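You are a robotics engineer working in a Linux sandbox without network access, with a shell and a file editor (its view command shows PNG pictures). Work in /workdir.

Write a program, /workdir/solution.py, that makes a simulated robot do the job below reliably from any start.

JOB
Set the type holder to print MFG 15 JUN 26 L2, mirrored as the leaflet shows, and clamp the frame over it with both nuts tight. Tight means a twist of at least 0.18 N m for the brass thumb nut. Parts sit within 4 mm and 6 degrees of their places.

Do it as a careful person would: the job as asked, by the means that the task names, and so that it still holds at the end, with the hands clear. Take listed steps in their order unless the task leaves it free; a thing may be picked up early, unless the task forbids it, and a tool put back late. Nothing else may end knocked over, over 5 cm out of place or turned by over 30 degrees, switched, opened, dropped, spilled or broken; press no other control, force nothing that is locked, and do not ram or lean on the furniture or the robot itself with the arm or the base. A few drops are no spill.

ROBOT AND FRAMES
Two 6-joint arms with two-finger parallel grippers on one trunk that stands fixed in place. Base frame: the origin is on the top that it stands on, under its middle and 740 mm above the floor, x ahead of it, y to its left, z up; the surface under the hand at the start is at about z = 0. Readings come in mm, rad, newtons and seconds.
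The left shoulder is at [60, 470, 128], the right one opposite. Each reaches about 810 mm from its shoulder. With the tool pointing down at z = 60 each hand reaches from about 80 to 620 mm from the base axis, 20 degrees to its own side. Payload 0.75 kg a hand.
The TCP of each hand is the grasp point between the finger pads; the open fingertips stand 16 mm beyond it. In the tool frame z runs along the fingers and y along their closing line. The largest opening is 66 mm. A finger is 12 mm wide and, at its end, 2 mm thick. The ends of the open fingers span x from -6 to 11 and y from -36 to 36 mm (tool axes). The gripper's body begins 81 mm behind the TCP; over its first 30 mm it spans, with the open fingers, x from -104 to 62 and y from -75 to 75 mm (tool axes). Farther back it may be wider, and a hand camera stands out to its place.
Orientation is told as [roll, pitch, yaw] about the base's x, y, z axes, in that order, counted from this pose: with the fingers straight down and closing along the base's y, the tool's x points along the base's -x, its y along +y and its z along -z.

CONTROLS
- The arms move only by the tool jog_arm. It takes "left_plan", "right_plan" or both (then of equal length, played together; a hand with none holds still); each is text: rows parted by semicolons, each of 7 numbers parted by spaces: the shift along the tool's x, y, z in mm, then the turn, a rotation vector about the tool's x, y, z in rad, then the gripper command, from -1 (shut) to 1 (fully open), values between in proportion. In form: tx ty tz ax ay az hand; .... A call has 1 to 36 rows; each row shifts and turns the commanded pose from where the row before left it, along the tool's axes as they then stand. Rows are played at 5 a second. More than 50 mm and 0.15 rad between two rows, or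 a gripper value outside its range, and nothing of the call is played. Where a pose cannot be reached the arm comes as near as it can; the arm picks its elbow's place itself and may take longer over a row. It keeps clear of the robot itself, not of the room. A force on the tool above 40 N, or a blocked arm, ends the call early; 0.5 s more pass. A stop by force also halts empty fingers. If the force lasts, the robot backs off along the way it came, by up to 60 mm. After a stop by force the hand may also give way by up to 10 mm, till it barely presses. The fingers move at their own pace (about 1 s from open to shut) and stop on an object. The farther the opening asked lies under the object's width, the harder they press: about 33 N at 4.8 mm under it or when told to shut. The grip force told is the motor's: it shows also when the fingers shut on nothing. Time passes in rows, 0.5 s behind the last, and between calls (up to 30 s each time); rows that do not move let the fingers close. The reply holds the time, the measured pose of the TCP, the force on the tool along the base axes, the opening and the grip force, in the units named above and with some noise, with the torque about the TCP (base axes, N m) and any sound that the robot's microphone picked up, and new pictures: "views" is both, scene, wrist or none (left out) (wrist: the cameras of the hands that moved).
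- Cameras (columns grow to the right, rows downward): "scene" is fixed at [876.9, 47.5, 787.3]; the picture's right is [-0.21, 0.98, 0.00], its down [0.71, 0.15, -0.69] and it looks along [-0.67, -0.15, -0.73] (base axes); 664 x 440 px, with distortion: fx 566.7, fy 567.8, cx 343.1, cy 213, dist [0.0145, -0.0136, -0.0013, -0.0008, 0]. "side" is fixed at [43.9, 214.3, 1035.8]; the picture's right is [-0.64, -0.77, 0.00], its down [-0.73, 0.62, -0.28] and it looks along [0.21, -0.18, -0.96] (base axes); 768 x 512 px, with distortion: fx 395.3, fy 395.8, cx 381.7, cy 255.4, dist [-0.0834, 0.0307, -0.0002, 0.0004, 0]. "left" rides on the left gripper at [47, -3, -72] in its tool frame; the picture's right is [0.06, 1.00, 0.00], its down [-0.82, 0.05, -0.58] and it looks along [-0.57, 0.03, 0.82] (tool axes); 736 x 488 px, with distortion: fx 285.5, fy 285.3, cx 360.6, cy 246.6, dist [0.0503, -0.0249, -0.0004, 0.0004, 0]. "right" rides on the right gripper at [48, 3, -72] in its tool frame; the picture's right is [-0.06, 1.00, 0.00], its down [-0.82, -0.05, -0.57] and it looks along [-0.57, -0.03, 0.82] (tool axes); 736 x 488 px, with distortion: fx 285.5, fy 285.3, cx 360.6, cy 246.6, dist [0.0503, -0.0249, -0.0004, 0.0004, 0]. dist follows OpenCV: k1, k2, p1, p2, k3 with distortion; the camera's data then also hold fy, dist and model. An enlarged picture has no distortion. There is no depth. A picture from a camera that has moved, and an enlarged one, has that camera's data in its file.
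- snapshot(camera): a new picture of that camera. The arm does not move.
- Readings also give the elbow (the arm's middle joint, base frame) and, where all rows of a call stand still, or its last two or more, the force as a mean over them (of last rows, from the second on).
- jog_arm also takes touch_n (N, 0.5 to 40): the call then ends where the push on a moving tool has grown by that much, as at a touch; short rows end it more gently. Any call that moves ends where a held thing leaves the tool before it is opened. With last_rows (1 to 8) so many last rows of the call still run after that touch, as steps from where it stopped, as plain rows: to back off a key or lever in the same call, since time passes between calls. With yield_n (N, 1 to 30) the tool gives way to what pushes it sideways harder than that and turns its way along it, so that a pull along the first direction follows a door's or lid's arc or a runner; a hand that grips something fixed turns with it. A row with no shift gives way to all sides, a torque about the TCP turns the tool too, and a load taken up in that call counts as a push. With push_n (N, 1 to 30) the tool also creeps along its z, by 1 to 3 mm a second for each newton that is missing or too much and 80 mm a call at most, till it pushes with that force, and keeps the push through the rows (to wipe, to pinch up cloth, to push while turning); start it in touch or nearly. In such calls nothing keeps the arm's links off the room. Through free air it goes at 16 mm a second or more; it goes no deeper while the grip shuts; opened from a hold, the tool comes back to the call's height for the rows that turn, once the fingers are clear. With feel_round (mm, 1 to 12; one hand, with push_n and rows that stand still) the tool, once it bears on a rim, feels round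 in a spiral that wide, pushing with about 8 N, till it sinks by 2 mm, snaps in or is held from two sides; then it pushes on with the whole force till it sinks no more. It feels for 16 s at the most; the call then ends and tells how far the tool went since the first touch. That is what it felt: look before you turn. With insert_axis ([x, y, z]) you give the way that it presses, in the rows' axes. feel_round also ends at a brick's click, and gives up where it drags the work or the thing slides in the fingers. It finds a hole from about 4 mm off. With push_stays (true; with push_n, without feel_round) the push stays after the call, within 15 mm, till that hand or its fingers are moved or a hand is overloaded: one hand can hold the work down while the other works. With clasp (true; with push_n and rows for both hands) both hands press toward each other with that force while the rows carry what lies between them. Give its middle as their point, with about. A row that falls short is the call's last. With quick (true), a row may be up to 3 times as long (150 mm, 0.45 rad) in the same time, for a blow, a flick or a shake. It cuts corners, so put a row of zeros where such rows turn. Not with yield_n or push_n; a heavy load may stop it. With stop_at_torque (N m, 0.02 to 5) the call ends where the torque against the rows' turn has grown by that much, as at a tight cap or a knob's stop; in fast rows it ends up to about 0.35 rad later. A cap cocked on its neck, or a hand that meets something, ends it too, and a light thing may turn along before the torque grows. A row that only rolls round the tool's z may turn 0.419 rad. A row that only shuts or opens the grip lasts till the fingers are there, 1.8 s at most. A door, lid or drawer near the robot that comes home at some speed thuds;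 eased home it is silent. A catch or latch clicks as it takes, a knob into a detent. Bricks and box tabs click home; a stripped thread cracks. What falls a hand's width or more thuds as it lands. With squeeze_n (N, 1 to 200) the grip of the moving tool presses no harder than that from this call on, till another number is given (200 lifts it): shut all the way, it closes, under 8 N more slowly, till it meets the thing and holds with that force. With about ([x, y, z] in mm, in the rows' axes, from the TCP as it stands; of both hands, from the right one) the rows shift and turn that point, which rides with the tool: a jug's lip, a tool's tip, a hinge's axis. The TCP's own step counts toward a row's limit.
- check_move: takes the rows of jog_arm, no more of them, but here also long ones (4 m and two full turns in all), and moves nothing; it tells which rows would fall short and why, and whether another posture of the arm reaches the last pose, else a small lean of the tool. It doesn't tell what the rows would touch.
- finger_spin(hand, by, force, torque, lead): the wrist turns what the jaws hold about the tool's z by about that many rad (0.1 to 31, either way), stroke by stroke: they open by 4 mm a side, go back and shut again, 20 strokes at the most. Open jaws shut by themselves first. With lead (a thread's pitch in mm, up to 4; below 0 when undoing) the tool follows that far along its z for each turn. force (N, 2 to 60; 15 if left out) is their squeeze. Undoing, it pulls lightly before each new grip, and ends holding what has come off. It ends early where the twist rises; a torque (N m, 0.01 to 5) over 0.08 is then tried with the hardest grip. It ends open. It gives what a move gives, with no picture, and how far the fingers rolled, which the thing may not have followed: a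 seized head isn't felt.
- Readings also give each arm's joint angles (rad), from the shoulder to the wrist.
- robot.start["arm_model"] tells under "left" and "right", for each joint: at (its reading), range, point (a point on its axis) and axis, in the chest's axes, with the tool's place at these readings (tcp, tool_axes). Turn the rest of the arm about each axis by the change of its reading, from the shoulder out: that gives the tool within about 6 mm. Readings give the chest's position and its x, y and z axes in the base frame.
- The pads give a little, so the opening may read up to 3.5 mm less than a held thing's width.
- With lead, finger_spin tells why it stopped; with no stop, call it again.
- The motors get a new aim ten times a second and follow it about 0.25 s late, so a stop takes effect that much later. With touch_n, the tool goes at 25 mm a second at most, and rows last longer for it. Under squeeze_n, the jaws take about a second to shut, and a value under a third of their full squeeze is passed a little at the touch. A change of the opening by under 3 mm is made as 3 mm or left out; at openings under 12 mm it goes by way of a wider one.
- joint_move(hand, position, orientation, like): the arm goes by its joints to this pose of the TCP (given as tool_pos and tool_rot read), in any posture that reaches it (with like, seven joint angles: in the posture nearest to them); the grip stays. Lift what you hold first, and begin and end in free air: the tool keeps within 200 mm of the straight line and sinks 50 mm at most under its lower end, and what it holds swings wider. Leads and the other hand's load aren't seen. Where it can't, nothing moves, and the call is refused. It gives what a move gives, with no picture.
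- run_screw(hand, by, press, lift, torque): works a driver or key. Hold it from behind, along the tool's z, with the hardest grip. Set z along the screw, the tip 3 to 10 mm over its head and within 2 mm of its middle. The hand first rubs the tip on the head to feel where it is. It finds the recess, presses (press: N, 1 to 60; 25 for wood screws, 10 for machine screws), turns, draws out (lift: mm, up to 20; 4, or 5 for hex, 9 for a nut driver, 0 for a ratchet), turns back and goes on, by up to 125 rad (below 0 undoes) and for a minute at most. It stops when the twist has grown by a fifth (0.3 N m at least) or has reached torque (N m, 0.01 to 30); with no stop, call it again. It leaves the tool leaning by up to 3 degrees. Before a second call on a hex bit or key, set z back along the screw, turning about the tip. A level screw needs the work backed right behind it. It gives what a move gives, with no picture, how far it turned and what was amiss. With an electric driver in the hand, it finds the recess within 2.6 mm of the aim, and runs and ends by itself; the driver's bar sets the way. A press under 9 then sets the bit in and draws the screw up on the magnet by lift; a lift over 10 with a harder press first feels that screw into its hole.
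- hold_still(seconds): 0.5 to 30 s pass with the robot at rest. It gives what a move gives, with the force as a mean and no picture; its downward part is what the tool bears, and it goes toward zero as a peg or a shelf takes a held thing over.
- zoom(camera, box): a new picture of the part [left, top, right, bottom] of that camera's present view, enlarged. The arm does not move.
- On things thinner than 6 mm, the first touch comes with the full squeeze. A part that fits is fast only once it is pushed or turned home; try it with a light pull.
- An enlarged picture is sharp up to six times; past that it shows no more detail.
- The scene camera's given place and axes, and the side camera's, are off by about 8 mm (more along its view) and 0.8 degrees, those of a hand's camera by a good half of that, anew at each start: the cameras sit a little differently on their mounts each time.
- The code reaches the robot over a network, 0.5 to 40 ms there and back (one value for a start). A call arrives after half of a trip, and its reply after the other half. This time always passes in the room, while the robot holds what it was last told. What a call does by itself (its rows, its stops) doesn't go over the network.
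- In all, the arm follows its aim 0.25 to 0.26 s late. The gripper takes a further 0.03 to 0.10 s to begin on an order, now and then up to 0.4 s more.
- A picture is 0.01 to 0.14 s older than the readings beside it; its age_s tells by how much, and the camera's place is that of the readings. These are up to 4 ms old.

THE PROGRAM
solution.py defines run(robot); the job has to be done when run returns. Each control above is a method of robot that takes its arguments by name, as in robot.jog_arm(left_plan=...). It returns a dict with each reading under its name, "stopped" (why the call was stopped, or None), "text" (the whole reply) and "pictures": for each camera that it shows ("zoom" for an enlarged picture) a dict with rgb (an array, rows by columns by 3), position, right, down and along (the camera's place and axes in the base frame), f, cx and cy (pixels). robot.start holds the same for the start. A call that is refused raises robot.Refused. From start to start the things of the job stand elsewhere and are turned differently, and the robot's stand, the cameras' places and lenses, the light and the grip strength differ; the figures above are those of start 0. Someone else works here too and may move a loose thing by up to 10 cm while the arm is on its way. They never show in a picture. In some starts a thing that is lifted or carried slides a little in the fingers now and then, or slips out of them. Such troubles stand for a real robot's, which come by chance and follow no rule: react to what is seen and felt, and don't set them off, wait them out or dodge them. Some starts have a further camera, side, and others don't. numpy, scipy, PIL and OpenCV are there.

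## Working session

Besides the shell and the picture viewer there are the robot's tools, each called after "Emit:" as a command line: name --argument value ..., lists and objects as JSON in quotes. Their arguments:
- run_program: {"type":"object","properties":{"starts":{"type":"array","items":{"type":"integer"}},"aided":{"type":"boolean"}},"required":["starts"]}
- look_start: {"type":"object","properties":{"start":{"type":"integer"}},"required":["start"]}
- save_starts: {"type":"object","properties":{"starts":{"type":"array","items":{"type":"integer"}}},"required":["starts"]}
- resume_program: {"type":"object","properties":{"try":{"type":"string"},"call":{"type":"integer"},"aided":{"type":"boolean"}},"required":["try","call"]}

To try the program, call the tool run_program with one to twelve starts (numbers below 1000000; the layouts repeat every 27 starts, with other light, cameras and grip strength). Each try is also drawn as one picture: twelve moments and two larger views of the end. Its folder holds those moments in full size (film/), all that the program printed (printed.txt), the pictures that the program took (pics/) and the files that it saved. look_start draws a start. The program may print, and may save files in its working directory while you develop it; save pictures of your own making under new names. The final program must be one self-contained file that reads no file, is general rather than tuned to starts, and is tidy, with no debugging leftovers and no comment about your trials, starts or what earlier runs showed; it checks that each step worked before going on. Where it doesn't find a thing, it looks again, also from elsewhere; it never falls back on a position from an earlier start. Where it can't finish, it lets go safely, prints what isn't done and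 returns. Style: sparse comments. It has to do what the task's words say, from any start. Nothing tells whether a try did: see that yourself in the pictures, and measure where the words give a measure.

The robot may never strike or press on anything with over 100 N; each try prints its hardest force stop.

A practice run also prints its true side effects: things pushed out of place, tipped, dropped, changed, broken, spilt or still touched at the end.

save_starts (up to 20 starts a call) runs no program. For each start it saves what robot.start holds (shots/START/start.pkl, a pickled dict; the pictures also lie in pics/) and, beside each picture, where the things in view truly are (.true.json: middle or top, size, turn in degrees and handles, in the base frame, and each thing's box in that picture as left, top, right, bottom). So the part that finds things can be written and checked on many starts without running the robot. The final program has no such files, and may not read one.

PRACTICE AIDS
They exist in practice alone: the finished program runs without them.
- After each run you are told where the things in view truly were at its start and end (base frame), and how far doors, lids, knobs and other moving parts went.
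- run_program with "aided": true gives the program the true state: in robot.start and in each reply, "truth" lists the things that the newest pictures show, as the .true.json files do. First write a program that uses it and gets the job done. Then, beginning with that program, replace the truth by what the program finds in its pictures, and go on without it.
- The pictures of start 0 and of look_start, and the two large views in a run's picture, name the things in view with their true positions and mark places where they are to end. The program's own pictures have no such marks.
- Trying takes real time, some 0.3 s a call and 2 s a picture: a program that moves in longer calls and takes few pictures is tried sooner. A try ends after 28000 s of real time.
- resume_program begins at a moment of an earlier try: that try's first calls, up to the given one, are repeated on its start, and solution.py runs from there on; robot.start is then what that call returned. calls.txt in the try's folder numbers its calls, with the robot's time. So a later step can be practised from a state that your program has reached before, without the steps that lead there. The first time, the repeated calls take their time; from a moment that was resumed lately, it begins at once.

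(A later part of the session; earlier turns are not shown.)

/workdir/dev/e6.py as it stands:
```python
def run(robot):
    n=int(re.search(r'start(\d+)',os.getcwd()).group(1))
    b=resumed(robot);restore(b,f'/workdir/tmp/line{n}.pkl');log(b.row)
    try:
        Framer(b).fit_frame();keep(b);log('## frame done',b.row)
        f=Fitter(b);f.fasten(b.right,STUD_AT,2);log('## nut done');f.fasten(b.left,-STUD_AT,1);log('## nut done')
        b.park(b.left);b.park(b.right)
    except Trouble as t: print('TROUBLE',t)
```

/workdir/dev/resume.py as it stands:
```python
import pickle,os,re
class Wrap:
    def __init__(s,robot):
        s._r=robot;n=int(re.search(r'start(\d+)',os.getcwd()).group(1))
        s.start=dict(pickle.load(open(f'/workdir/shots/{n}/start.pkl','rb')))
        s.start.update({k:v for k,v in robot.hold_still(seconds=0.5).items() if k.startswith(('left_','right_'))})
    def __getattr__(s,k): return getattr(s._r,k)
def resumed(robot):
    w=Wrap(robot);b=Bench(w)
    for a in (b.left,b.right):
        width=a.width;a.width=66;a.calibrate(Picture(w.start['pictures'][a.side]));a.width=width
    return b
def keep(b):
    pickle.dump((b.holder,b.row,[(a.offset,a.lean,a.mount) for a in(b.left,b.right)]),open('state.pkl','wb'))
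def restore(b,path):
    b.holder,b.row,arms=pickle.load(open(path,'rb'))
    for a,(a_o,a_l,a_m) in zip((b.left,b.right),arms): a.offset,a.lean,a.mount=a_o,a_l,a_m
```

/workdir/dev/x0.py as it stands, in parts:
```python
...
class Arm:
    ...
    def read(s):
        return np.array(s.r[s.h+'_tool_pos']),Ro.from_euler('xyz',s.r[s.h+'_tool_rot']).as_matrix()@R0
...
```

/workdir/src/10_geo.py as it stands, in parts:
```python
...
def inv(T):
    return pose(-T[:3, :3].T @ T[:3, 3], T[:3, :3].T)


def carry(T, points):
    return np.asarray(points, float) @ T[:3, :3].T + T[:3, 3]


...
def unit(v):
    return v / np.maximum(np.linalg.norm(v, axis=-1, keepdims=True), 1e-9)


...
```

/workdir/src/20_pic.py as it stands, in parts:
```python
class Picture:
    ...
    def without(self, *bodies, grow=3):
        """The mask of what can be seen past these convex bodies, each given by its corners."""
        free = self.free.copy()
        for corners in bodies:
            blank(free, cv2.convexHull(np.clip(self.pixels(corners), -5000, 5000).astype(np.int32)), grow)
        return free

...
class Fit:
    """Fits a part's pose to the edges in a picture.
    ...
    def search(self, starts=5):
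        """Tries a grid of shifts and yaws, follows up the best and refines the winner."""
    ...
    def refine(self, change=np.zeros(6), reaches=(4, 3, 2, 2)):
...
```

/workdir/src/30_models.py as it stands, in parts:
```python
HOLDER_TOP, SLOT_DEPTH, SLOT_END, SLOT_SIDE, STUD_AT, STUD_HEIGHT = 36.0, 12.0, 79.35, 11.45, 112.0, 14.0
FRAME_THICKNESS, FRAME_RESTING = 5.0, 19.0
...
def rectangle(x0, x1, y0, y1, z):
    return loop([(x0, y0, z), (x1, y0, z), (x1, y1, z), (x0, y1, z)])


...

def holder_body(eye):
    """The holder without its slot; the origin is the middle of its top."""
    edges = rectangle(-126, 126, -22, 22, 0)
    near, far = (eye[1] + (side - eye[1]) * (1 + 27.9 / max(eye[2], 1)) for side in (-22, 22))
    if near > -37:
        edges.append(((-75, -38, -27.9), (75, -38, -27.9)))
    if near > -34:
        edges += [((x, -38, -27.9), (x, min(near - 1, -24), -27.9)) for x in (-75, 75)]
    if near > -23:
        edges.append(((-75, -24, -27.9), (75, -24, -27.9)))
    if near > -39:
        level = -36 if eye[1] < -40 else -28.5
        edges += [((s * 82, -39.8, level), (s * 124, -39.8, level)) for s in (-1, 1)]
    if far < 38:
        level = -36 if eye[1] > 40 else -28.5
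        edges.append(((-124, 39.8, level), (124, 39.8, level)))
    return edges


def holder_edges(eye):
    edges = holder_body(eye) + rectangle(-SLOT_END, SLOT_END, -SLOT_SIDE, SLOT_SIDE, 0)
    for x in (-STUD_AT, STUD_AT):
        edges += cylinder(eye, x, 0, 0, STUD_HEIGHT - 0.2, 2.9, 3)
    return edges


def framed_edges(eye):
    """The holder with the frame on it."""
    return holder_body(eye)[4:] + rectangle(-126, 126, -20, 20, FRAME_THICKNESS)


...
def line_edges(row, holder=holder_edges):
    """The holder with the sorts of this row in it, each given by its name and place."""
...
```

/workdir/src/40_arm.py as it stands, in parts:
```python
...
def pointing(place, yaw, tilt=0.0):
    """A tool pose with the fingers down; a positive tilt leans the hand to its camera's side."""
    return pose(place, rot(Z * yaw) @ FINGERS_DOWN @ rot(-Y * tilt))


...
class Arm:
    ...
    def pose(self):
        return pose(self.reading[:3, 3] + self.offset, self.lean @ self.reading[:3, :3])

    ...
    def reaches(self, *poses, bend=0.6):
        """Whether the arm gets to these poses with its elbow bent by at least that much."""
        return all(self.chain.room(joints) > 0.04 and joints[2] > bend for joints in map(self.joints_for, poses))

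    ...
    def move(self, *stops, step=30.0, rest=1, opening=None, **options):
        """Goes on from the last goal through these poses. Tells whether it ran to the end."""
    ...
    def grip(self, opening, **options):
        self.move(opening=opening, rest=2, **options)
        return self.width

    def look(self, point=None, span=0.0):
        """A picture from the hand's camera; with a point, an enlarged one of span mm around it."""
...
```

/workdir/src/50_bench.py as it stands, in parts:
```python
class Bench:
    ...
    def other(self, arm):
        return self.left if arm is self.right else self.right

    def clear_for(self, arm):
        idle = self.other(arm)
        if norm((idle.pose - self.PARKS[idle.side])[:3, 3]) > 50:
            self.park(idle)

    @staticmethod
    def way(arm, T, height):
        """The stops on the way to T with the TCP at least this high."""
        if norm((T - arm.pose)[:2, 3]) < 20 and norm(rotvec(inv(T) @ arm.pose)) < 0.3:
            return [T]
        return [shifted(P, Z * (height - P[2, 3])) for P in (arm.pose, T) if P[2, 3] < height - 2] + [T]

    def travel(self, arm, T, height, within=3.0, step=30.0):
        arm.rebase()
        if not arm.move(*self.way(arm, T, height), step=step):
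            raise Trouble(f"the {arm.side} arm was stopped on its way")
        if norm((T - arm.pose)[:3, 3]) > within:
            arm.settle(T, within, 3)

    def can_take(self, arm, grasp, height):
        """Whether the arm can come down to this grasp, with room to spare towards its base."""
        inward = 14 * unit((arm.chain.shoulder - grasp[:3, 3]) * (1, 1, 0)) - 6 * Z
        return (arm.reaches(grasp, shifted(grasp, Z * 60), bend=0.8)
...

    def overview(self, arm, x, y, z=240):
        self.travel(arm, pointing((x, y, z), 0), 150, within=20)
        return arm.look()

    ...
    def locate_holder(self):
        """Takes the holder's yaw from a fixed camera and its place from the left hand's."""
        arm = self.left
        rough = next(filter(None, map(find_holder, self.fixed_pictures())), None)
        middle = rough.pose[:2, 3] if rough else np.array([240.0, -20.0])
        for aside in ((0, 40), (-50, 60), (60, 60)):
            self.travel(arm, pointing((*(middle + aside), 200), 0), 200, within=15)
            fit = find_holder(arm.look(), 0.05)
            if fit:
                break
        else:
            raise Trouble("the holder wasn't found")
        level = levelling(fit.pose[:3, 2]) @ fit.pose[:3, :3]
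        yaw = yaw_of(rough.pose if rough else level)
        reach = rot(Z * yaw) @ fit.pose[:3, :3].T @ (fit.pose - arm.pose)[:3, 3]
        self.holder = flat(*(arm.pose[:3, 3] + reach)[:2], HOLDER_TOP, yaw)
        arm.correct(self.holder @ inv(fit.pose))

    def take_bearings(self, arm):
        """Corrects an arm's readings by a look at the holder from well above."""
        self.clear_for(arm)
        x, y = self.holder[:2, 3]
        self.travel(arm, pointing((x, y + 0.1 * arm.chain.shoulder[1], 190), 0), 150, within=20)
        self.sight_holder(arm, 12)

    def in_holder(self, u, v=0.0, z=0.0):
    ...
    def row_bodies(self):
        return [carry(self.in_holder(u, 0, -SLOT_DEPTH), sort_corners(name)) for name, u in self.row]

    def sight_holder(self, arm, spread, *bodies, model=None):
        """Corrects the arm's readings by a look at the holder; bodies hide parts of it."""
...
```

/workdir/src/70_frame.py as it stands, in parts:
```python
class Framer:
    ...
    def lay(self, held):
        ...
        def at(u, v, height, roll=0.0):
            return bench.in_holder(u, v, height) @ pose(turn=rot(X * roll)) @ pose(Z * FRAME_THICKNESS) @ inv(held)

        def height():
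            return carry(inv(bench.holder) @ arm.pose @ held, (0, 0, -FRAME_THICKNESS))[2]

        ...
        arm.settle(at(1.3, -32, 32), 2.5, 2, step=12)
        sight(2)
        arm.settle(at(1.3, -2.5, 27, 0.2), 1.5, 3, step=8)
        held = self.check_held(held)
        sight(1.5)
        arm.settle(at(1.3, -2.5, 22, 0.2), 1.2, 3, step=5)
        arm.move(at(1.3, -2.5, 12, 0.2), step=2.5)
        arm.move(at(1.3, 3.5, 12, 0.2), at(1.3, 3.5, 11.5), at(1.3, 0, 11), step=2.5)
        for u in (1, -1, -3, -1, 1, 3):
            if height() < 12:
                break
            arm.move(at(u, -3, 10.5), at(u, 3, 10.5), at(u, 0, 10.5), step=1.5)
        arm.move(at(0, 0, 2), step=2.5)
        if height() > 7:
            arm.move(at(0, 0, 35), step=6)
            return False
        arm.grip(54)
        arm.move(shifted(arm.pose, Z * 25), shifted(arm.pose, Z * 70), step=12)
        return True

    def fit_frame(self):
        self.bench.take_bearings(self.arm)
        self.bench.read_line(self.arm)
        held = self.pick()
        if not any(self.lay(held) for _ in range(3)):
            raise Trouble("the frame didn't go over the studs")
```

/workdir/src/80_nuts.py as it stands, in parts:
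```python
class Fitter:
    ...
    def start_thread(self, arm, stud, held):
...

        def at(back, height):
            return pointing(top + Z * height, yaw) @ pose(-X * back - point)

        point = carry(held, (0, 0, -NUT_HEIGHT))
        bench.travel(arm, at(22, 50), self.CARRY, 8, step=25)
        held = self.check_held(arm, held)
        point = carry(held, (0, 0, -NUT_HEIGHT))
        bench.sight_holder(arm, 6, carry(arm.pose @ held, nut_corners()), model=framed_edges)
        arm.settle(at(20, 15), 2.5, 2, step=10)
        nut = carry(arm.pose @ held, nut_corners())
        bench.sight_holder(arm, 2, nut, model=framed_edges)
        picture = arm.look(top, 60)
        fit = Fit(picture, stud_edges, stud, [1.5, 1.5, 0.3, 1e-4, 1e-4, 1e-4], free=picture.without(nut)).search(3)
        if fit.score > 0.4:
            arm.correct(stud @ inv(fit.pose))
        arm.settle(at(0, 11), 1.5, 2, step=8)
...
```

View /workdir/tmp/a.png

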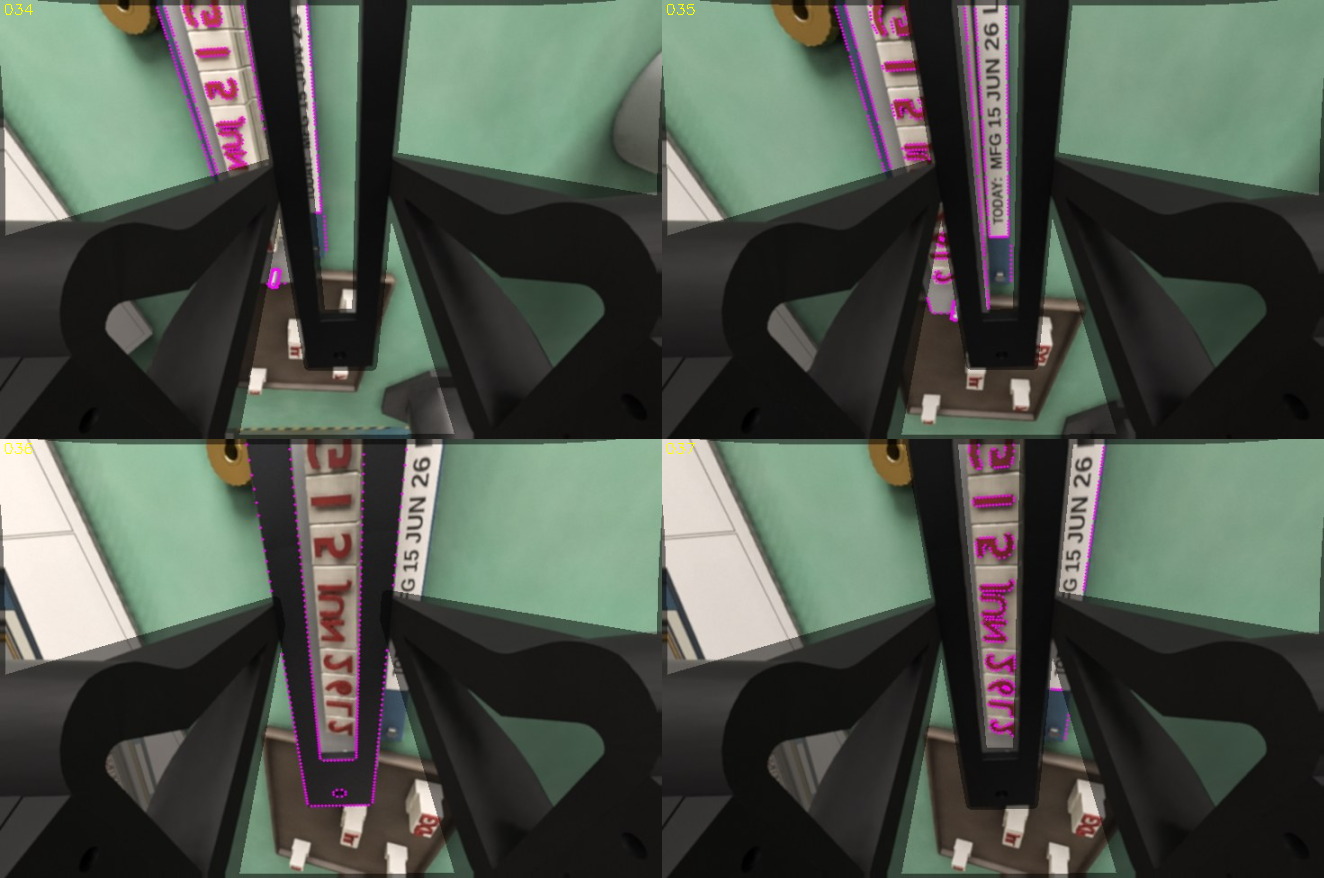

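```bash
cd /workdir; python3 - <<'E'
p='src/70_frame.py';s=open(p).read()
a=s.index("        for u in (1, -1, -3, -1, 1, 3):");b=s.index("        arm.grip(54)")
s=s[:a]+'''        for u in (0.5, -2, -5, 0, 3, 6):
            level = min(height(), STUD_HEIGHT) - 4
            arm.move(at(u, -4, level), at(u, 4, level), at(u, 0, level), at(u / 2, 0, level - 4), step=2)
            if height() < 10.5:
                arm.move(at(0, -2, 3), at(0, 2, 0), at(0, 0, -3), step=2.5)
            if height() < 5:
                break
        else:
            arm.move(at(0, 0, 35), step=6)
            return False
        arm.move(at(0, 0, height()), step=2.5)
'''+s[b:]
s=s.replace('''    def fit_frame(self):''','''    def seated(self):
        """Whether the frame is seen to lie on the holder's top."""
        arm, bench = self.arm, self.bench
        bench.above_holder(arm)
        bench.sight_holder(arm, 6, model=line_edges(bench.row, holder_base))
        picture = arm.look(bench.holder[:3, 3], 210)
        holder = Fit(picture, line_edges(bench.row, holder_base), bench.holder, [1, 1, 1, 0.01, 0.01, 0.01]).refine().pose
        fit = Fit(picture, frame_edges, holder @ pose(Z * (FRAME_THICKNESS + 3)), [3, 2, 6, 0.02, 0.04, 0.02],
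                  free=picture.without(*bench.row_bodies())).search()
        ends = carry(inv(holder) @ fit.pose, [(u, 0, -FRAME_THICKNESS) for u in (-STUD_AT, STUD_AT)])
        print(ends)
        return fit.score > 0.5 and (abs(ends - [(-STUD_AT, 0, 0), (STUD_AT, 0, 0)]) < (2.5, 2, 4)).all()

    def fit_frame(self):''')
s+="        print(self.seated())\n"
open(p,'w').write(s)
p='src/30_models.py';s=open(p).read()
s=s.replace('''def holder_body(eye):
    """The holder without its slot; the origin is the middle of its top."""
    edges = rectangle(-126, 126, -22, 22, 0)
''','''def holder_base(eye):
    """The holder's base and label; the origin is the middle of the holder's top."""
    edges = []
''')
s=s.replace("edges = holder_body(eye) + rectangle(-SLOT_END","edges = holder_base(eye) + rectangle(-126, 126, -22, 22, 0) + rectangle(-SLOT_END")
s=s.replace("holder_body(eye)[4:]","holder_base(eye)")
open(p,'w').write(s)
p='src/50_bench.py';s=open(p).read()
s=s.replace('''    def take_bearings(self, arm):
        """Corrects an arm's readings by a look at the holder from well above."""
        self.clear_for(arm)
        x, y = self.holder[:2, 3]
        self.travel(arm, pointing((x, y + 0.1 * arm.chain.shoulder[1], 190), 0), 150, within=20)
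        self.sight_holder(arm, 12)
''','''    def above_holder(self, arm):
        self.clear_for(arm)
        x, y = self.holder[:2, 3]
        self.travel(arm, self.viewpoint(arm, x, y + 0.1 * arm.chain.shoulder[1], 190), 150, within=20)

    def take_bearings(self, arm):
        """Corrects an arm's readings by a look at the holder from well above."""
        self.above_holder(arm)
        self.sight_holder(arm, 12)
''')
s=s.replace('''    def overview(self, arm, x, y, z=240):
        self.travel(arm, pointing((x, y, z), 0), 150, within=20)
''','''    @staticmethod
    def viewpoint(arm, x, y, z):
        """The upright pose nearest to this place that the arm reaches with ease."""
        inward = unit((arm.chain.shoulder - (x, y, z)) * (1, 1, 0))
        poses = (pointing((x, y, z) + shift * inward, 0) for shift in (*range(0, 200, 15), *range(-20, -160, -20)))
        return next((T for T in poses if arm.reaches(T, bend=0.7)), pointing((x, y, z), 0))

    def overview(self, arm, x, y, z=240):
        self.travel(arm, self.viewpoint(arm, x, y, z), 150, within=20)
''')
s=s.replace("self.travel(arm, pointing((*(middle + aside), 200), 0), 200, within=15)","self.travel(arm, self.viewpoint(arm, *(middle + aside), 200), 200, within=15)")
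open(p,'w').write(s)
p='src/80_nuts.py';s=open(p).read()
s=s.replace("grow=-2","grow=0")
s=s.replace("model=framed_edges","model=line_edges(bench.row, framed_edges)")
open(p,'w').write(s)
E
python3 dev/build.py dev/resume.py dev/e6.py dev/debug.py
```

```text
(no output)
```

Emit:
resume_program --try "023_start3" --call 251

```text
start 3: the program ran to its end; ended at 636 s after 159 calls; force stops 0; side effects: wj type nut1 is still touched; picture: runs/025_start3/film.png
truly, at the start (base frame, mm): mfg type middle [346.0, 297.0, 19.0], turned -97.0 degrees; figure one type middle [228.0, 253.0, 19.0], turned -97.0 degrees; figure five type middle [276.0, 188.0, 19.0], turned -97.0 degrees; june type middle [297.0, 361.0, 19.0], turned -97.0 degrees; figure two type middle [242.0, 368.0, 19.0], turned -97.0 degrees; figure six type middle [332.0, 181.0, 19.0], turned -97.0 degrees; letter l type middle [290.0, 303.0, 19.0], turned -97.0 degrees; figure two type middle [339.0, 239.0, 19.0], turned -97.0 degrees; clamp frame middle [311.0, -349.0, 17.0], turned -59.0 degrees; brass thumb nut middle [339.0, -58.0, 6.0], turned 25.0 degrees; brass thumb nut middle [341.0, -112.0, 6.0], turned 76.0 degrees; figure three type middle [353.0, 354.0, 19.0], turned -97.0 degrees; july type middle [283.0, 246.0, 19.0], turned -97.0 degrees; leaflet middle [552.0, 34.0, 133.0], turned -92.0 degrees; type case middle [287.0, 275.0, 6.0], turned -97.0 degrees; figure seven type middle [235.0, 310.0, 19.0], turned -97.0 degrees
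truly, at the end (base frame, mm): mfg type middle [285.0, -61.0, 39.0], turned -90.0 degrees; figure one type middle [285.0, -36.0, 39.0], turned -90.0 degrees; figure five type middle [285.0, -22.0, 39.0], turned -90.0 degrees; june type middle [285.0, 3.0, 39.0], turned -90.0 degrees; figure two type middle [285.0, 28.0, 39.0], turned -90.0 degrees; figure six type middle [285.0, 42.0, 39.0], turned -90.0 degrees; letter l type middle [285.0, 56.0, 39.0], turned -90.0 degrees; figure two type middle [285.0, 71.0, 39.0], turned -90.0 degrees; clamp frame middle [284.0, 0.0, 39.0], turned -90.0 degrees; brass thumb nut middle [285.0, 112.0, 53.0], turned 20.0 degrees; brass thumb nut middle [285.0, -112.0, 47.0], turned 80.0 degrees; exp type middle [221.0, 195.0, 19.0], turned -97.0 degrees; july type middle [283.0, 246.0, 19.0], turned -97.0 degrees; type case middle [287.0, 275.0, 6.0], turned -97.0 degrees; figure seven type middle [235.0, 310.0, 19.0], turned -97.0 degrees; frame rest middle [311.0, -349.0, 7.0], turned -59.0 degrees
[[-111.7   -0.3   -1.5]
 [ 112.2   -1.1   -0. ]]
True
TROUBLE the left hand can't reach [288. 122.  65.]
```

```bash
cd /workdir; sed -n '/## frame done/,$p' runs/025_start3/log.txt | sed -e 's/np.float64//g' | cut -c1-190 
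```

```text
## frame done [('MFG', (61.413760067768926)), ('1', (36.31552878746555)), ('5', (22.419328929418786)), ('JUN', (-2.537724138385694)), ('2', (-27.46529149197855)), ('6', (-41.423295740627545)
355 r travel<overview at[283.6 -44.  242.2] miss[0.7 0.1 2.2][ 0.  -0.3 -0.2] F[ -5.2 -11.8  -7. ] w54.2 
   fit35 find_nuts<survey s0.30 n12 d[-7.8 -4.1  4.5][-0.  0. -0.] e[0.5 2.  2.8] H:[267.5 -28.8 -20.5] [-0.   0.  90.7]
   fit36 find_nuts<survey s0.68 n27 d[-0.9 -1.  -0.7][-0.  0. -0.] e[1.3 0.8 3.3] H:[111.6  56.6 -25.7] [-0.  -0.  90.7]
   fit37 find_nuts<survey s0.71 n27 d[-0.9 -1.  -1. ][-0.  0.  0.] e[1.2 0.4 3.3] H:[ 57.3  54.7 -26. ] [-0.  -0.  90.7]
   fit38 find_nuts<survey s0.65 n48 d[ 0.8 -2.  -4.5][-0.1 -0.   0. ] e[0.4 0.2 1.1] H:[112.7  58.7 -29.5] [-0.  -0.1 90.7]
   fit39 find_nuts<survey s0.67 n48 d[-0.3 -1.4 -2. ][-0.  -0.1 -0. ] e[0.5 0.1 1.3] H:[ 57.3  55.8 -27. ] [ 0.  -0.1 90.7]
   fit40 find_nuts<survey s0.69 n51 d[ 0.9 -2.2 -4.7][-0.1 -0.   0. ] e[0.4 0.2 1.2] H:[112.7  58.7 -29.7] [-0.  -0.1 90.7]
   fit41 find_nuts<survey s0.71 n51 d[-0.8 -1.2 -1. ][ 0.  -0.1 -0. ] e[0.4 0.1 1.2] H:[ 57.2  55.3 -26. ] [ 0.1 -0.  90.7]
362 r travel<pick at[ 337.2 -106.8   89.3] miss[-2.4 -1.4  0.8][ 0.   0.3 -0.5] F[0.1 1.3 2.8] w44.1 
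   fit42 find_nuts<pick s0.77 n54 d[-1.1 -1.3 -2.5][-0.   0.1 -0. ] e[0.2 0.1 0.8] H:[111.1  56.8 -27.5] [-0.   0.  90.7]
   fit43 find_nuts<pick s0.76 n38 d[-2.5 -0.6 -3.2][0. 0. 0.] e[0.2 0.4 0.9] H:[ 55.   55.  -28.2] [-0.   0.  90.7]
363 r settle<pick at[ 342.1 -105.2   39.6] miss[ 2.3 -0.3 -0.3][ 0.1 -0.   0.4] F[0.5 2.7 2.6] w44.1 
   fit44 pick<fasten s0.60 n62 d[-0.4 -0.7  0.5][-0.1  0.   0. ] e[0.1 0.1 0.3] H:[111.7  56.5 -27.1] [-0.1 -0.  90.7]
364 r settle<take at[ 340.2 -106.1   25.2] miss[ 0.7 -0.6 -0.2][ 0.  -0.2 -0.1] F[1.5 0.  2.8] w44.1 
365 r settle<take at[ 339.7 -105.1   16.3] miss[ 0.2  0.4 -0.1][-0.   0.1 -0.1] F[1.7 0.1 2.4] w44.1 
366 r take<pick at[ 339.3 -104.9   16.2] miss[-0.2  0.6 -0.2][-0.1 -0.  -0. ] F[1.7 0.7 5.4] w24.5 
368 r take<pick at[ 338.8 -104.9   27.8] miss[-0.7  0.6 -2.6][-0.4  0.4 -0. ] F[ 1.2  0.3 -5.5] w24.5 
   fit45 check_held<pick s0.69 n52 d[ 0.4 -0.5  0.6][-0.4 -0.3  0. ] e[0.2 0.2 0.2] H:[111.6  56.1 -15. ] [-0.6 -0.6 90.8]
371 r travel<start_thread at[ 261.1 -106.5  118.1] miss[ 0.7 -0.8  0.3][-0.2 -0.3 -0.3] F[ 5.   8.2 -0.7] w24.5 
   fit46 check_held<start_thread s0.68 n51 d[-0.2  0.1 -0.2][ 0.1 -0.2 -0. ] e[0.2 0.2 0.2] H:[113.  -21.6  75.1] [  0.6  -1.1 105.5]
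   fit47 sight_holder<start_thread s0.80 n337 d[ 0.   0.5 -0.4][-0.8  0.6 -0.1] e[0.1 0.2 0.3] 
373 r settle<start_thread at[ 263.1 -105.5   85.8] miss[0.5 0.2 2.8][ 0.3 -0.1  0.2] F[-0.9  1.5  2.9] w24.5 
374 r settle<start_thread at[ 262.9 -105.1   83.5] miss[0.3 0.6 0.5][0.2 0.1 0.2] F[ 0.5 -0.5  2.8] w24.5 
   fit48 sight_holder<start_thread s0.80 n325 d[0.4 0.3 0.3][-0.  -0.  -0.2] e[0.1 0.1 0.2] 
   fit49 start_thread<<genexpr> s0.73 n16 d[ 0.3 -0.  -0. ][ 0. -0.  0.] e[0.1 0.1 0.3] H:[112.3  -0.   14. ] [ 0. -0.  0.]
376 r settle<start_thread at[ 282.5 -105.3   78.7] miss[-0.1  0.4 -0.3][-0.1 -0.1  0.1] F[-5.9 -6.7 -1.2] w24.5 
377 r settle<start_thread at[ 282.3 -106.1   70.9] miss[-0.3 -0.4 -0.6][-0.4  0.1 -0. ] F[-0.9  0.2  2.6] w24.5 
379 r start_thread<<genexpr> at[ 282.6 -105.3   66.2] miss[0.  0.4 3.2][-0.1  0.2 -0.3] F[-2.9 -0.8  9.7] w24.5 
387 r spin<start_thread at[ 288.5 -110.2   62.9] miss[ 1.4 -0.2 -0.1][ 0.1  0.2 -0.2] F[ 4.5  4.6 -0.6] w24.5 
389 r start_thread<<genexpr> at[ 288.8 -110.9   65.9] miss[  1.6  -0.9 -12.1][-0.6  0.2 -0.3] F[  0.4   2.1 -22.3] w24.5 
390 r start_thread<<genexpr> at[ 288.8 -110.9   65.7] miss[ 1.6 -1.1 -0.3][-0.   0.1 -0.2] F[-0.6 -1.4  3.8] w24.5 
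391 r run_down<fasten at[ 289.2 -111.2   65.5] miss[ 2.  -1.4 -0.5][-0.1 -0.  -0.2] F[-0.1 -0.9  2.1] w37.4 
400 r spin<run_down at[ 282.8 -107.2   61. ] miss[-0.1 -0.7 -1. ][-0.1 -0.1  0. ] F[ 5.   8.9 -1.8] w37.4 
401 r run_down<fasten at[ 282.2 -105.8   61. ] miss[-0.7  0.7 -1. ][ 0.1 -0.2  0.2] F[3.2 9.1 0.2] w24.1 
414 r spin<run_down at[ 289.2 -109.8   60.9] miss[ 1.4 -0.3 -1.1][-0.1  0.2 -0.1] F[4.9 5.6 0.3] w24.1 
415 r run_down<fasten at[ 287.8 -109.8   60.8] miss[-0.  -0.3 -1.2][-0.2  0.4 -0.1] F[ 2.1  1.8 -2.3] w38.1 
422 r spin<run_down at[ 282.2 -106.6   61.9] miss[-0.7 -0.1 -0.1][ 0.2 -0.3 -0.1] F[ 4.2  9.1 -1. ] w38.1 
423 r run_down<fasten at[ 282.4 -105.7   61.9] miss[-0.5  0.8 -0.1][ 0.3 -0.4  0. ] F[ 3.7  9.  -0.3] w24.5 
436 r spin<run_down at[ 288.9 -109.5   61.5] miss[ 1.1 -0.  -0.5][ 0.1 -0.3 -0.1] F[ 4.6  5.2 -0.2] w24.5 
437 r run_down<fasten at[ 286.6 -108.9   61.5] miss[-1.2  0.6 -0.5][ 0.  -0.1 -0.1] F[ 2.8  4.  -3.4] w38.5 
444 r spin<run_down at[ 283.  -107.2   62.8] miss[ 0.1 -0.6  0.8][ 0.2 -0.3  0.2] F[ 4.1  9.6 -1.5] w38.5 
446 r run_down<fasten at[ 282.5 -106.1   62.7] miss[-0.4  0.5  0.7][ 0.3 -0.5  0.3] F[ 4.7  7.4 -0.2] w24.5 
458 r spin<run_down at[ 288.9 -109.5   62.3] miss[ 1.  -0.   0.3][ 0.5 -0.2  0. ] F[5.2 6.7 0.4] w24.1 
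460 r run_down<fasten at[ 287.8 -110.2   62.6] miss[-0.1 -0.7  0.6][0.3 0.2 0.1] F[ 4.3  4.8 -2.8] w38.1 
467 r spin<run_down at[ 282.9 -105.9   62.4] miss[0.  0.6 0.4][-0.2 -0.5 -0.1] F[ 1.9  5.  -2. ] w38.1 
469 r run_down<fasten at[ 282.9 -105.8   62.5] miss[0.  0.7 0.5][ 0.1 -0.7 -0. ] F[2.1 5.4 0.2] w24.5 
480 r spin<run_down at[ 288.7 -108.8   61.9] miss[ 0.9  0.7 -0.1][ 0.1 -0.2 -0.2] F[5.6 6.2 0.1] w24.5 
482 r run_down<fasten at[ 287.2 -108.2   62.2] miss[-0.6  1.3  0.2][ 0.  -0.4 -0.3] F[ 5.2  7.2 -1.2] w38.5 
489 r spin<run_down at[ 283.2 -108.4   62. ] miss[ 0.3 -1.8 -0. ][-0.  -0.   0.5] F[ 5.   8.5 -1.6] w38.5 
490 r run_down<fasten at[ 281.5 -106.1   62.1] miss[-1.4  0.5  0.1][ 0.3 -0.2  0.7] F[2.9 8.4 0.3] w24.5 
502 r spin<run_down at[ 289.2 -110.1   62. ] miss[ 1.3 -0.6 -0. ][ 0.3 -0.1 -0. ] F[4.7 5.2 0.5] w24.1 
503 r run_down<fasten at[ 288.6 -110.5   61.9] miss[ 0.7 -1.  -0.1][ 0.2  0.  -0. ] F[ 6.6  6.9 -2.1] w38.1 
511 r spin<run_down at[ 282.1 -106.6   62.9] miss[-0.8 -0.1  0.9][-0.1 -0.1  0.1] F[ 4.2  8.3 -1. ] w38.1 
512 r run_down<fasten at[ 282.  -106.1   62.2] miss[-0.9  0.4  0.2][ 0.  -0.3  0.3] F[ 4.1  9.6 -0.4] w24.5 
526 r spin<run_down at[ 289.3 -110.    62.1] miss[ 1.5 -0.5  0.1][ 0.2 -0.1 -0.1] F[7.1 7.5 0.1] w24.5 
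527 r run_down<fasten at[ 286.4 -109.3   63.1] miss[-1.4  0.2  1.1][ 0.1  0.1 -0.1] F[ 5.8  7.1 -2.1] w38.5 
535 r spin<run_down at[ 282.3 -105.2   62.5] miss[-0.6  1.3  0.5][-0.4 -0.2  0.3] F[ 3.1  7.5 -3. ] w38.5 
536 r run_down<fasten at[ 282.5 -105.8   62.4] miss[-0.4  0.7  0.4][-0.5 -0.3  0.3] F[3.6 8.1 0.5] w24.5 
548 r spin<run_down at[ 288.6 -109.4   62.1] miss[0.8 0.1 0.1][-0.   0.1  0. ] F[ 6.7  8.1 -0.7] w24.1 
549 r run_down<fasten at[ 287.3 -108.7   61.7] miss[-0.5  0.8 -0.3][-0.1 -0.1  0.3] F[ 5.9  7.3 -0.6] w38.1 
557 r spin<run_down at[ 283.1 -107.2   62.7] miss[ 0.2 -0.6  0.7][-0.1 -0.2 -0.3] F[ 4.4  7.4 -1.8] w38.1 
558 r run_down<fasten at[ 282.9 -105.8   62.7] miss[0.  0.8 0.7][ 0.2 -0.3 -0.2] F[4.1 8.8 0. ] w24.1 
565 r spin<run_down at[ 288.9 -101.9   62.5] miss[ 0.  0. -0.][-0. -0. -0.] F[-3.  -5.4  0.1] w24.1 STOP stopped in row 19 (right hand): the torque grew by the amount asked; the commanded po
566 r run_down<fasten at[ 288.6 -101.4   62.7] miss[-0.3  0.5  0.2][0.2 0.  0.4] F[-0.2  1.1  0.3] w38.1 
567 r spin<run_down at[ 287.  -103.4   59.6] miss[-0.3 -1.  -2.4][-0.2  0.1 -0.2] F[ 3.1  5.  -2.2] w38.1 
568 r settle<run_down at[ 287.6 -101.6   61.9] miss[ 0.3  0.8 -0.1][0.1 0.1 0.2] F[-0.2  0.  -4.9] w38.1 
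570 r run_down<fasten at[ 288.2 -102.1   62.6] miss[0.9 0.3 0.6][0.  0.1 0.4] F[-0.1 -0.2 -2. ] w24.5 
571 r spin<run_down at[ 289.1 -101.9   62.7] miss[0. 0. 0.][-0. -0.  0.] F[-2.9 -5.4 -0.6] w24.1 STOP stopped in row 3 (right hand): the torque grew by the amount asked; the commanded pose i
572 r fasten<run at[ 288.5 -102.8   62.6] miss[-0.6 -0.9 -0.1][-0.1  0.1  0.3] F[-2.  -2.1 -0.7] w38.1 
574 r fasten<run at[ 288.1 -102.3  119.2] miss[-0.4  0.5 -3.4][0.  0.3 0.4] F[-0.1  1.4 -4.2] w38.1 
## nut done
578 r travel<park at[ 251.1 -342.1  241.7] miss[ 1.1 -2.1  1.7][ 0.4 -0.3  0.2] F[3.  4.2 2.3] w38.1 
580 l travel<overview at[150.8 234.1 238.3] miss[ 0.8 -0.9 -1.7][ 0.6 -1.2  0.2] F[-1.1  4.4 -4.6] w27.6 
586 l travel<pick at[340.2 -51.4  83.8] miss[ 6.8  0.6 -2.2][1.  0.5 0.2] F[-0.6 -0.3  3.1] w43.8 
587 l settle<travel at[334.3 -50.4  85.8] miss[ 0.9  1.6 -0.2][ 0.2 -0.   0.2] F[  7.4 -17.9   0. ] w43.8 
   fit50 find_nuts<pick s0.82 n31 d[-0.8 -1.  -2.1][ 0. -0. -0.] e[0.1 0.1 1. ] H:[ 57.9  59.6 -27.1] [ 0.   0.  90.7]
588 l settle<pick at[334.9 -53.   39.7] miss[-3.4 -0.4  1.8][-0.2 -0.  -0.3] F[ 0.  -0.6  2.8] w43.8 
590 l settle<pick at[337.9 -52.7  37.9] miss[-0.4 -0.1 -0. ][ 0.1 -0.  -0. ] F[-6.4 14.2 -0.2] w43.8 
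   fit51 pick<relay s0.71 n37 d[-1.  -0.5  2.2][-0. -0. -0.] e[0.1 0.1 0.4] H:[ 58.4  58.6 -24.9] [ 0.  -0.  90.7]
591 l settle<take at[337.5 -52.9  24.6] miss[ 0.2  0.2 -0.5][-0.1  0.1  0.1] F[-0.3  2.   2.6] w43.8 
592 l settle<take at[338.8 -54.3  19. ] miss[ 1.5 -1.2  2.9][-0.2 -0.3 -0. ] F[ 2.6 -1.6  5.4] w43.8 
593 l settle<take at[339.8 -53.6  17.9] miss[ 2.5 -0.5  1.8][-0.2 -0.7 -0.2] F[  5.9 -10.    9.1] w43.8 
594 l settle<take at[339.8 -53.4  17.8] miss[ 2.5 -0.3  1.7][-0.5 -0.2  0.3] F[0.4 7.1 3.5] w43.4 
595 l take<pick at[339.6 -50.6  17.1] miss[2.3 2.5 1. ][0.3 0.3 0.5] F[-1.3  9.   4.6] w24.5 
596 l take<pick at[338.1 -49.2  22.6] miss[ 0.8  3.9 -7.5][0.8 0.8 0.9] F[ 3.3 -4.  -6.3] w24.5 
   fit52 check_held<pick s0.71 n25 d[-0.3  0.4 -0.3][0.  0.2 0. ] e[0.1 0.1 0.6] H:[ 53.9  56.4 -20.5] [ 0.1  1.9 91.4]
602 l travel<put_down at[144.1 184.6  35.6] miss[-5.9  3.   1.6][-1.2 -0.7 -0.1] F[1.2 0.2 2.7] w24.1 
603 l settle<travel at[149.5 182.5  33.8] miss[-0.5  0.9 -0.2][ 0.  -0.3  0.1] F[-2.5  6.6  0.6] w24.1 
604 l lower<put_down at[149.9 182.4  29. ] miss[ 0.4 -0.1  0.2][-0.2  0.1  0. ] F[-0.4 -1.   3.2] w24.1 
606 l lower<put_down at[150.2 183.4  24.3] miss[0.7 0.9 0.5][ 0.2  0.1 -0. ] F[-0.7 -0.4  2.4] w24.1 
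607 l lower<put_down at[150.6 182.8  19.1] miss[1.1 0.3 0.3][0.2 0.2 0. ] F[ 0.4 -1.9  2.6] w24.1 
608 l lower<put_down at[150.6 183.   18.8] miss[1.1 0.5 5. ][0.2 0.2 0.1] F[ 0.1 -1.4 14. ] w24.1 
609 l lower<put_down at[150.6 182.5  19. ] miss[ 1.1 -0.   1.2][0.1 0.2 0.1] F[-2.3  3.4 -1.7] w24.1 
611 l put_down<relay at[150.7 182.5  18.9] miss[ 1.2 -0.   1.1][0.1 0.2 0.1] F[ 0.9 -2.1 -0.8] w44.4 
613 l put_down<relay at[150.5 183.5  67.3] miss[-0.2  1.  -1.6][ 0.4  0.5 -0.1] F[-1.2 -0.1 -4.7] w44.4 
615 l travel<pick at[149.5 187.2  88.5] miss[-1.1 -0.1  0. ][-0.7 -0.2  0.2] F[-1.4 -2.4  3.2] w44.4 
   fit53 find_nuts<pick s0.67 n47 d[-1.  -0.8 -1.1][-0. -0. -0.] e[0.1 0.4 1. ] H:[-180.  -138.1  -26.1] [ 0.  -0.  90.7]
616 l settle<pick at[152.  183.   42.4] miss[-0. -1.  1.][ 0.1 -0.   0. ] F[-1.5 -1.   3.5] w44.4 
   fit54 pick<fasten s0.56 n58 d[-0.8 -0.3  0. ][-0.  -0.1 -0. ] e[0.1 0.2 0.4] H:[-179.7 -138.9  -26.1] [ 0.1 -0.1 90.7]
618 l settle<take at[152.6 181.7  27.3] miss[ 1.4 -2.   0.9][ 0.5 -0.  -0.1] F[0.7 0.3 3.4] w44.4 
619 l settle<take at[151.5 184.8  24.8] miss[ 0.3  1.1 -1.6][ 0.1 -0.   0. ] F[ 2.4 -5.9 -2.7] w44.4 
620 l settle<take at[151.1 183.6  18.6] miss[-0.1 -0.1  1.2][-0.3 -0.  -0.1] F[0.  0.5 2.8] w44.4 
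621 l take<pick at[150.8 183.5  18.5] miss[-0.4 -0.2  1.1][-0.3  0.  -0.1] F[ 1.  -0.8  4.1] w24.1 
622 l take<pick at[150.1 184.1  31.5] miss[-1.1  0.4  0.1][-0.1  0.  -0.1] F[ 1.4 -0.1 -4.9] w24.1 
   fit55 check_held<pick s0.77 n54 d[ 0.9 -0.1  0.4][ 0.2  0.1 -0. ] e[0.2 0.2 0.2] H:[-180.2 -139.2  -12.8] [ 0.2  0.4 90.6]
627 l travel<start_thread at[261.6 116.6 119. ] miss[-1.8 -2.2 -0.3][-0.1  0.5  0.1] F[-4.5  7.2 -2.1] w24.1 
   fit56 check_held<start_thread s0.70 n50 d[-1.2 -0.1 -0.3][ 0.4  0.5 -0. ] e[0.1 0.2 0.3] H:[-110.6  -24.1   74.3] [0.4 0.5 0.9]
   fit57 sight_holder<start_thread s0.73 n302 d[ 0.8  0.3 -0.8][0.4 0.3 0.5] e[0.2 0.3 0.3] 
630 l settle<start_thread at[264.1 115.3  86.6] miss[-1.3 -2.2  1.9][-0.2  0.2 -0.2] F[0.2 0.  2.9] w24.1 
630 l settle<start_thread at[264.5 117.2  83.4] miss[-0.9 -0.3 -1.3][-0.2  0.2 -0.1] F[ 0.5 -2.8  2.1] w24.1 
   fit58 sight_holder<start_thread s0.76 n302 d[ 0.4 -0.7 -1. ][ 0.4 -0.4 -0.1] e[0.1 0.1 0.2] 
   fit59 start_thread<<genexpr> s0.58 n14 d[0.2 0.3 0. ][ 0.  0. -0.] e[0.1 0.1 0.3] H:[-111.8    0.3   14. ] [ 0.  0. -0.]
632 l settle<start_thread at[282.6 116.9  81. ] miss[-2.9 -0.6  0.4][ 0.1 -0.1 -0. ] F[-4.9  5.9  0.2] w24.1 
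633 l settle<start_thread at[286.  116.8  80.8] miss[ 0.5 -0.7  0.2][-0.3  0.1  0.3] F[-4.6  3.5  0.1] w24.1 
634 l settle<start_thread at[285.9 118.1  73.2] miss[0.4 0.6 0.1][ 0.4 -0.2 -0.2] F[1.7 0.2 2.4] w24.1 
636 l start_thread<<genexpr> at[284.7 117.6  67.6] miss[-0.8  0.1  3. ][ 0.3 -0.2 -0.4] F[ 0.  -0.1  9.6] w24.1 
!! the left hand can't reach [288. 122.  65.]
```

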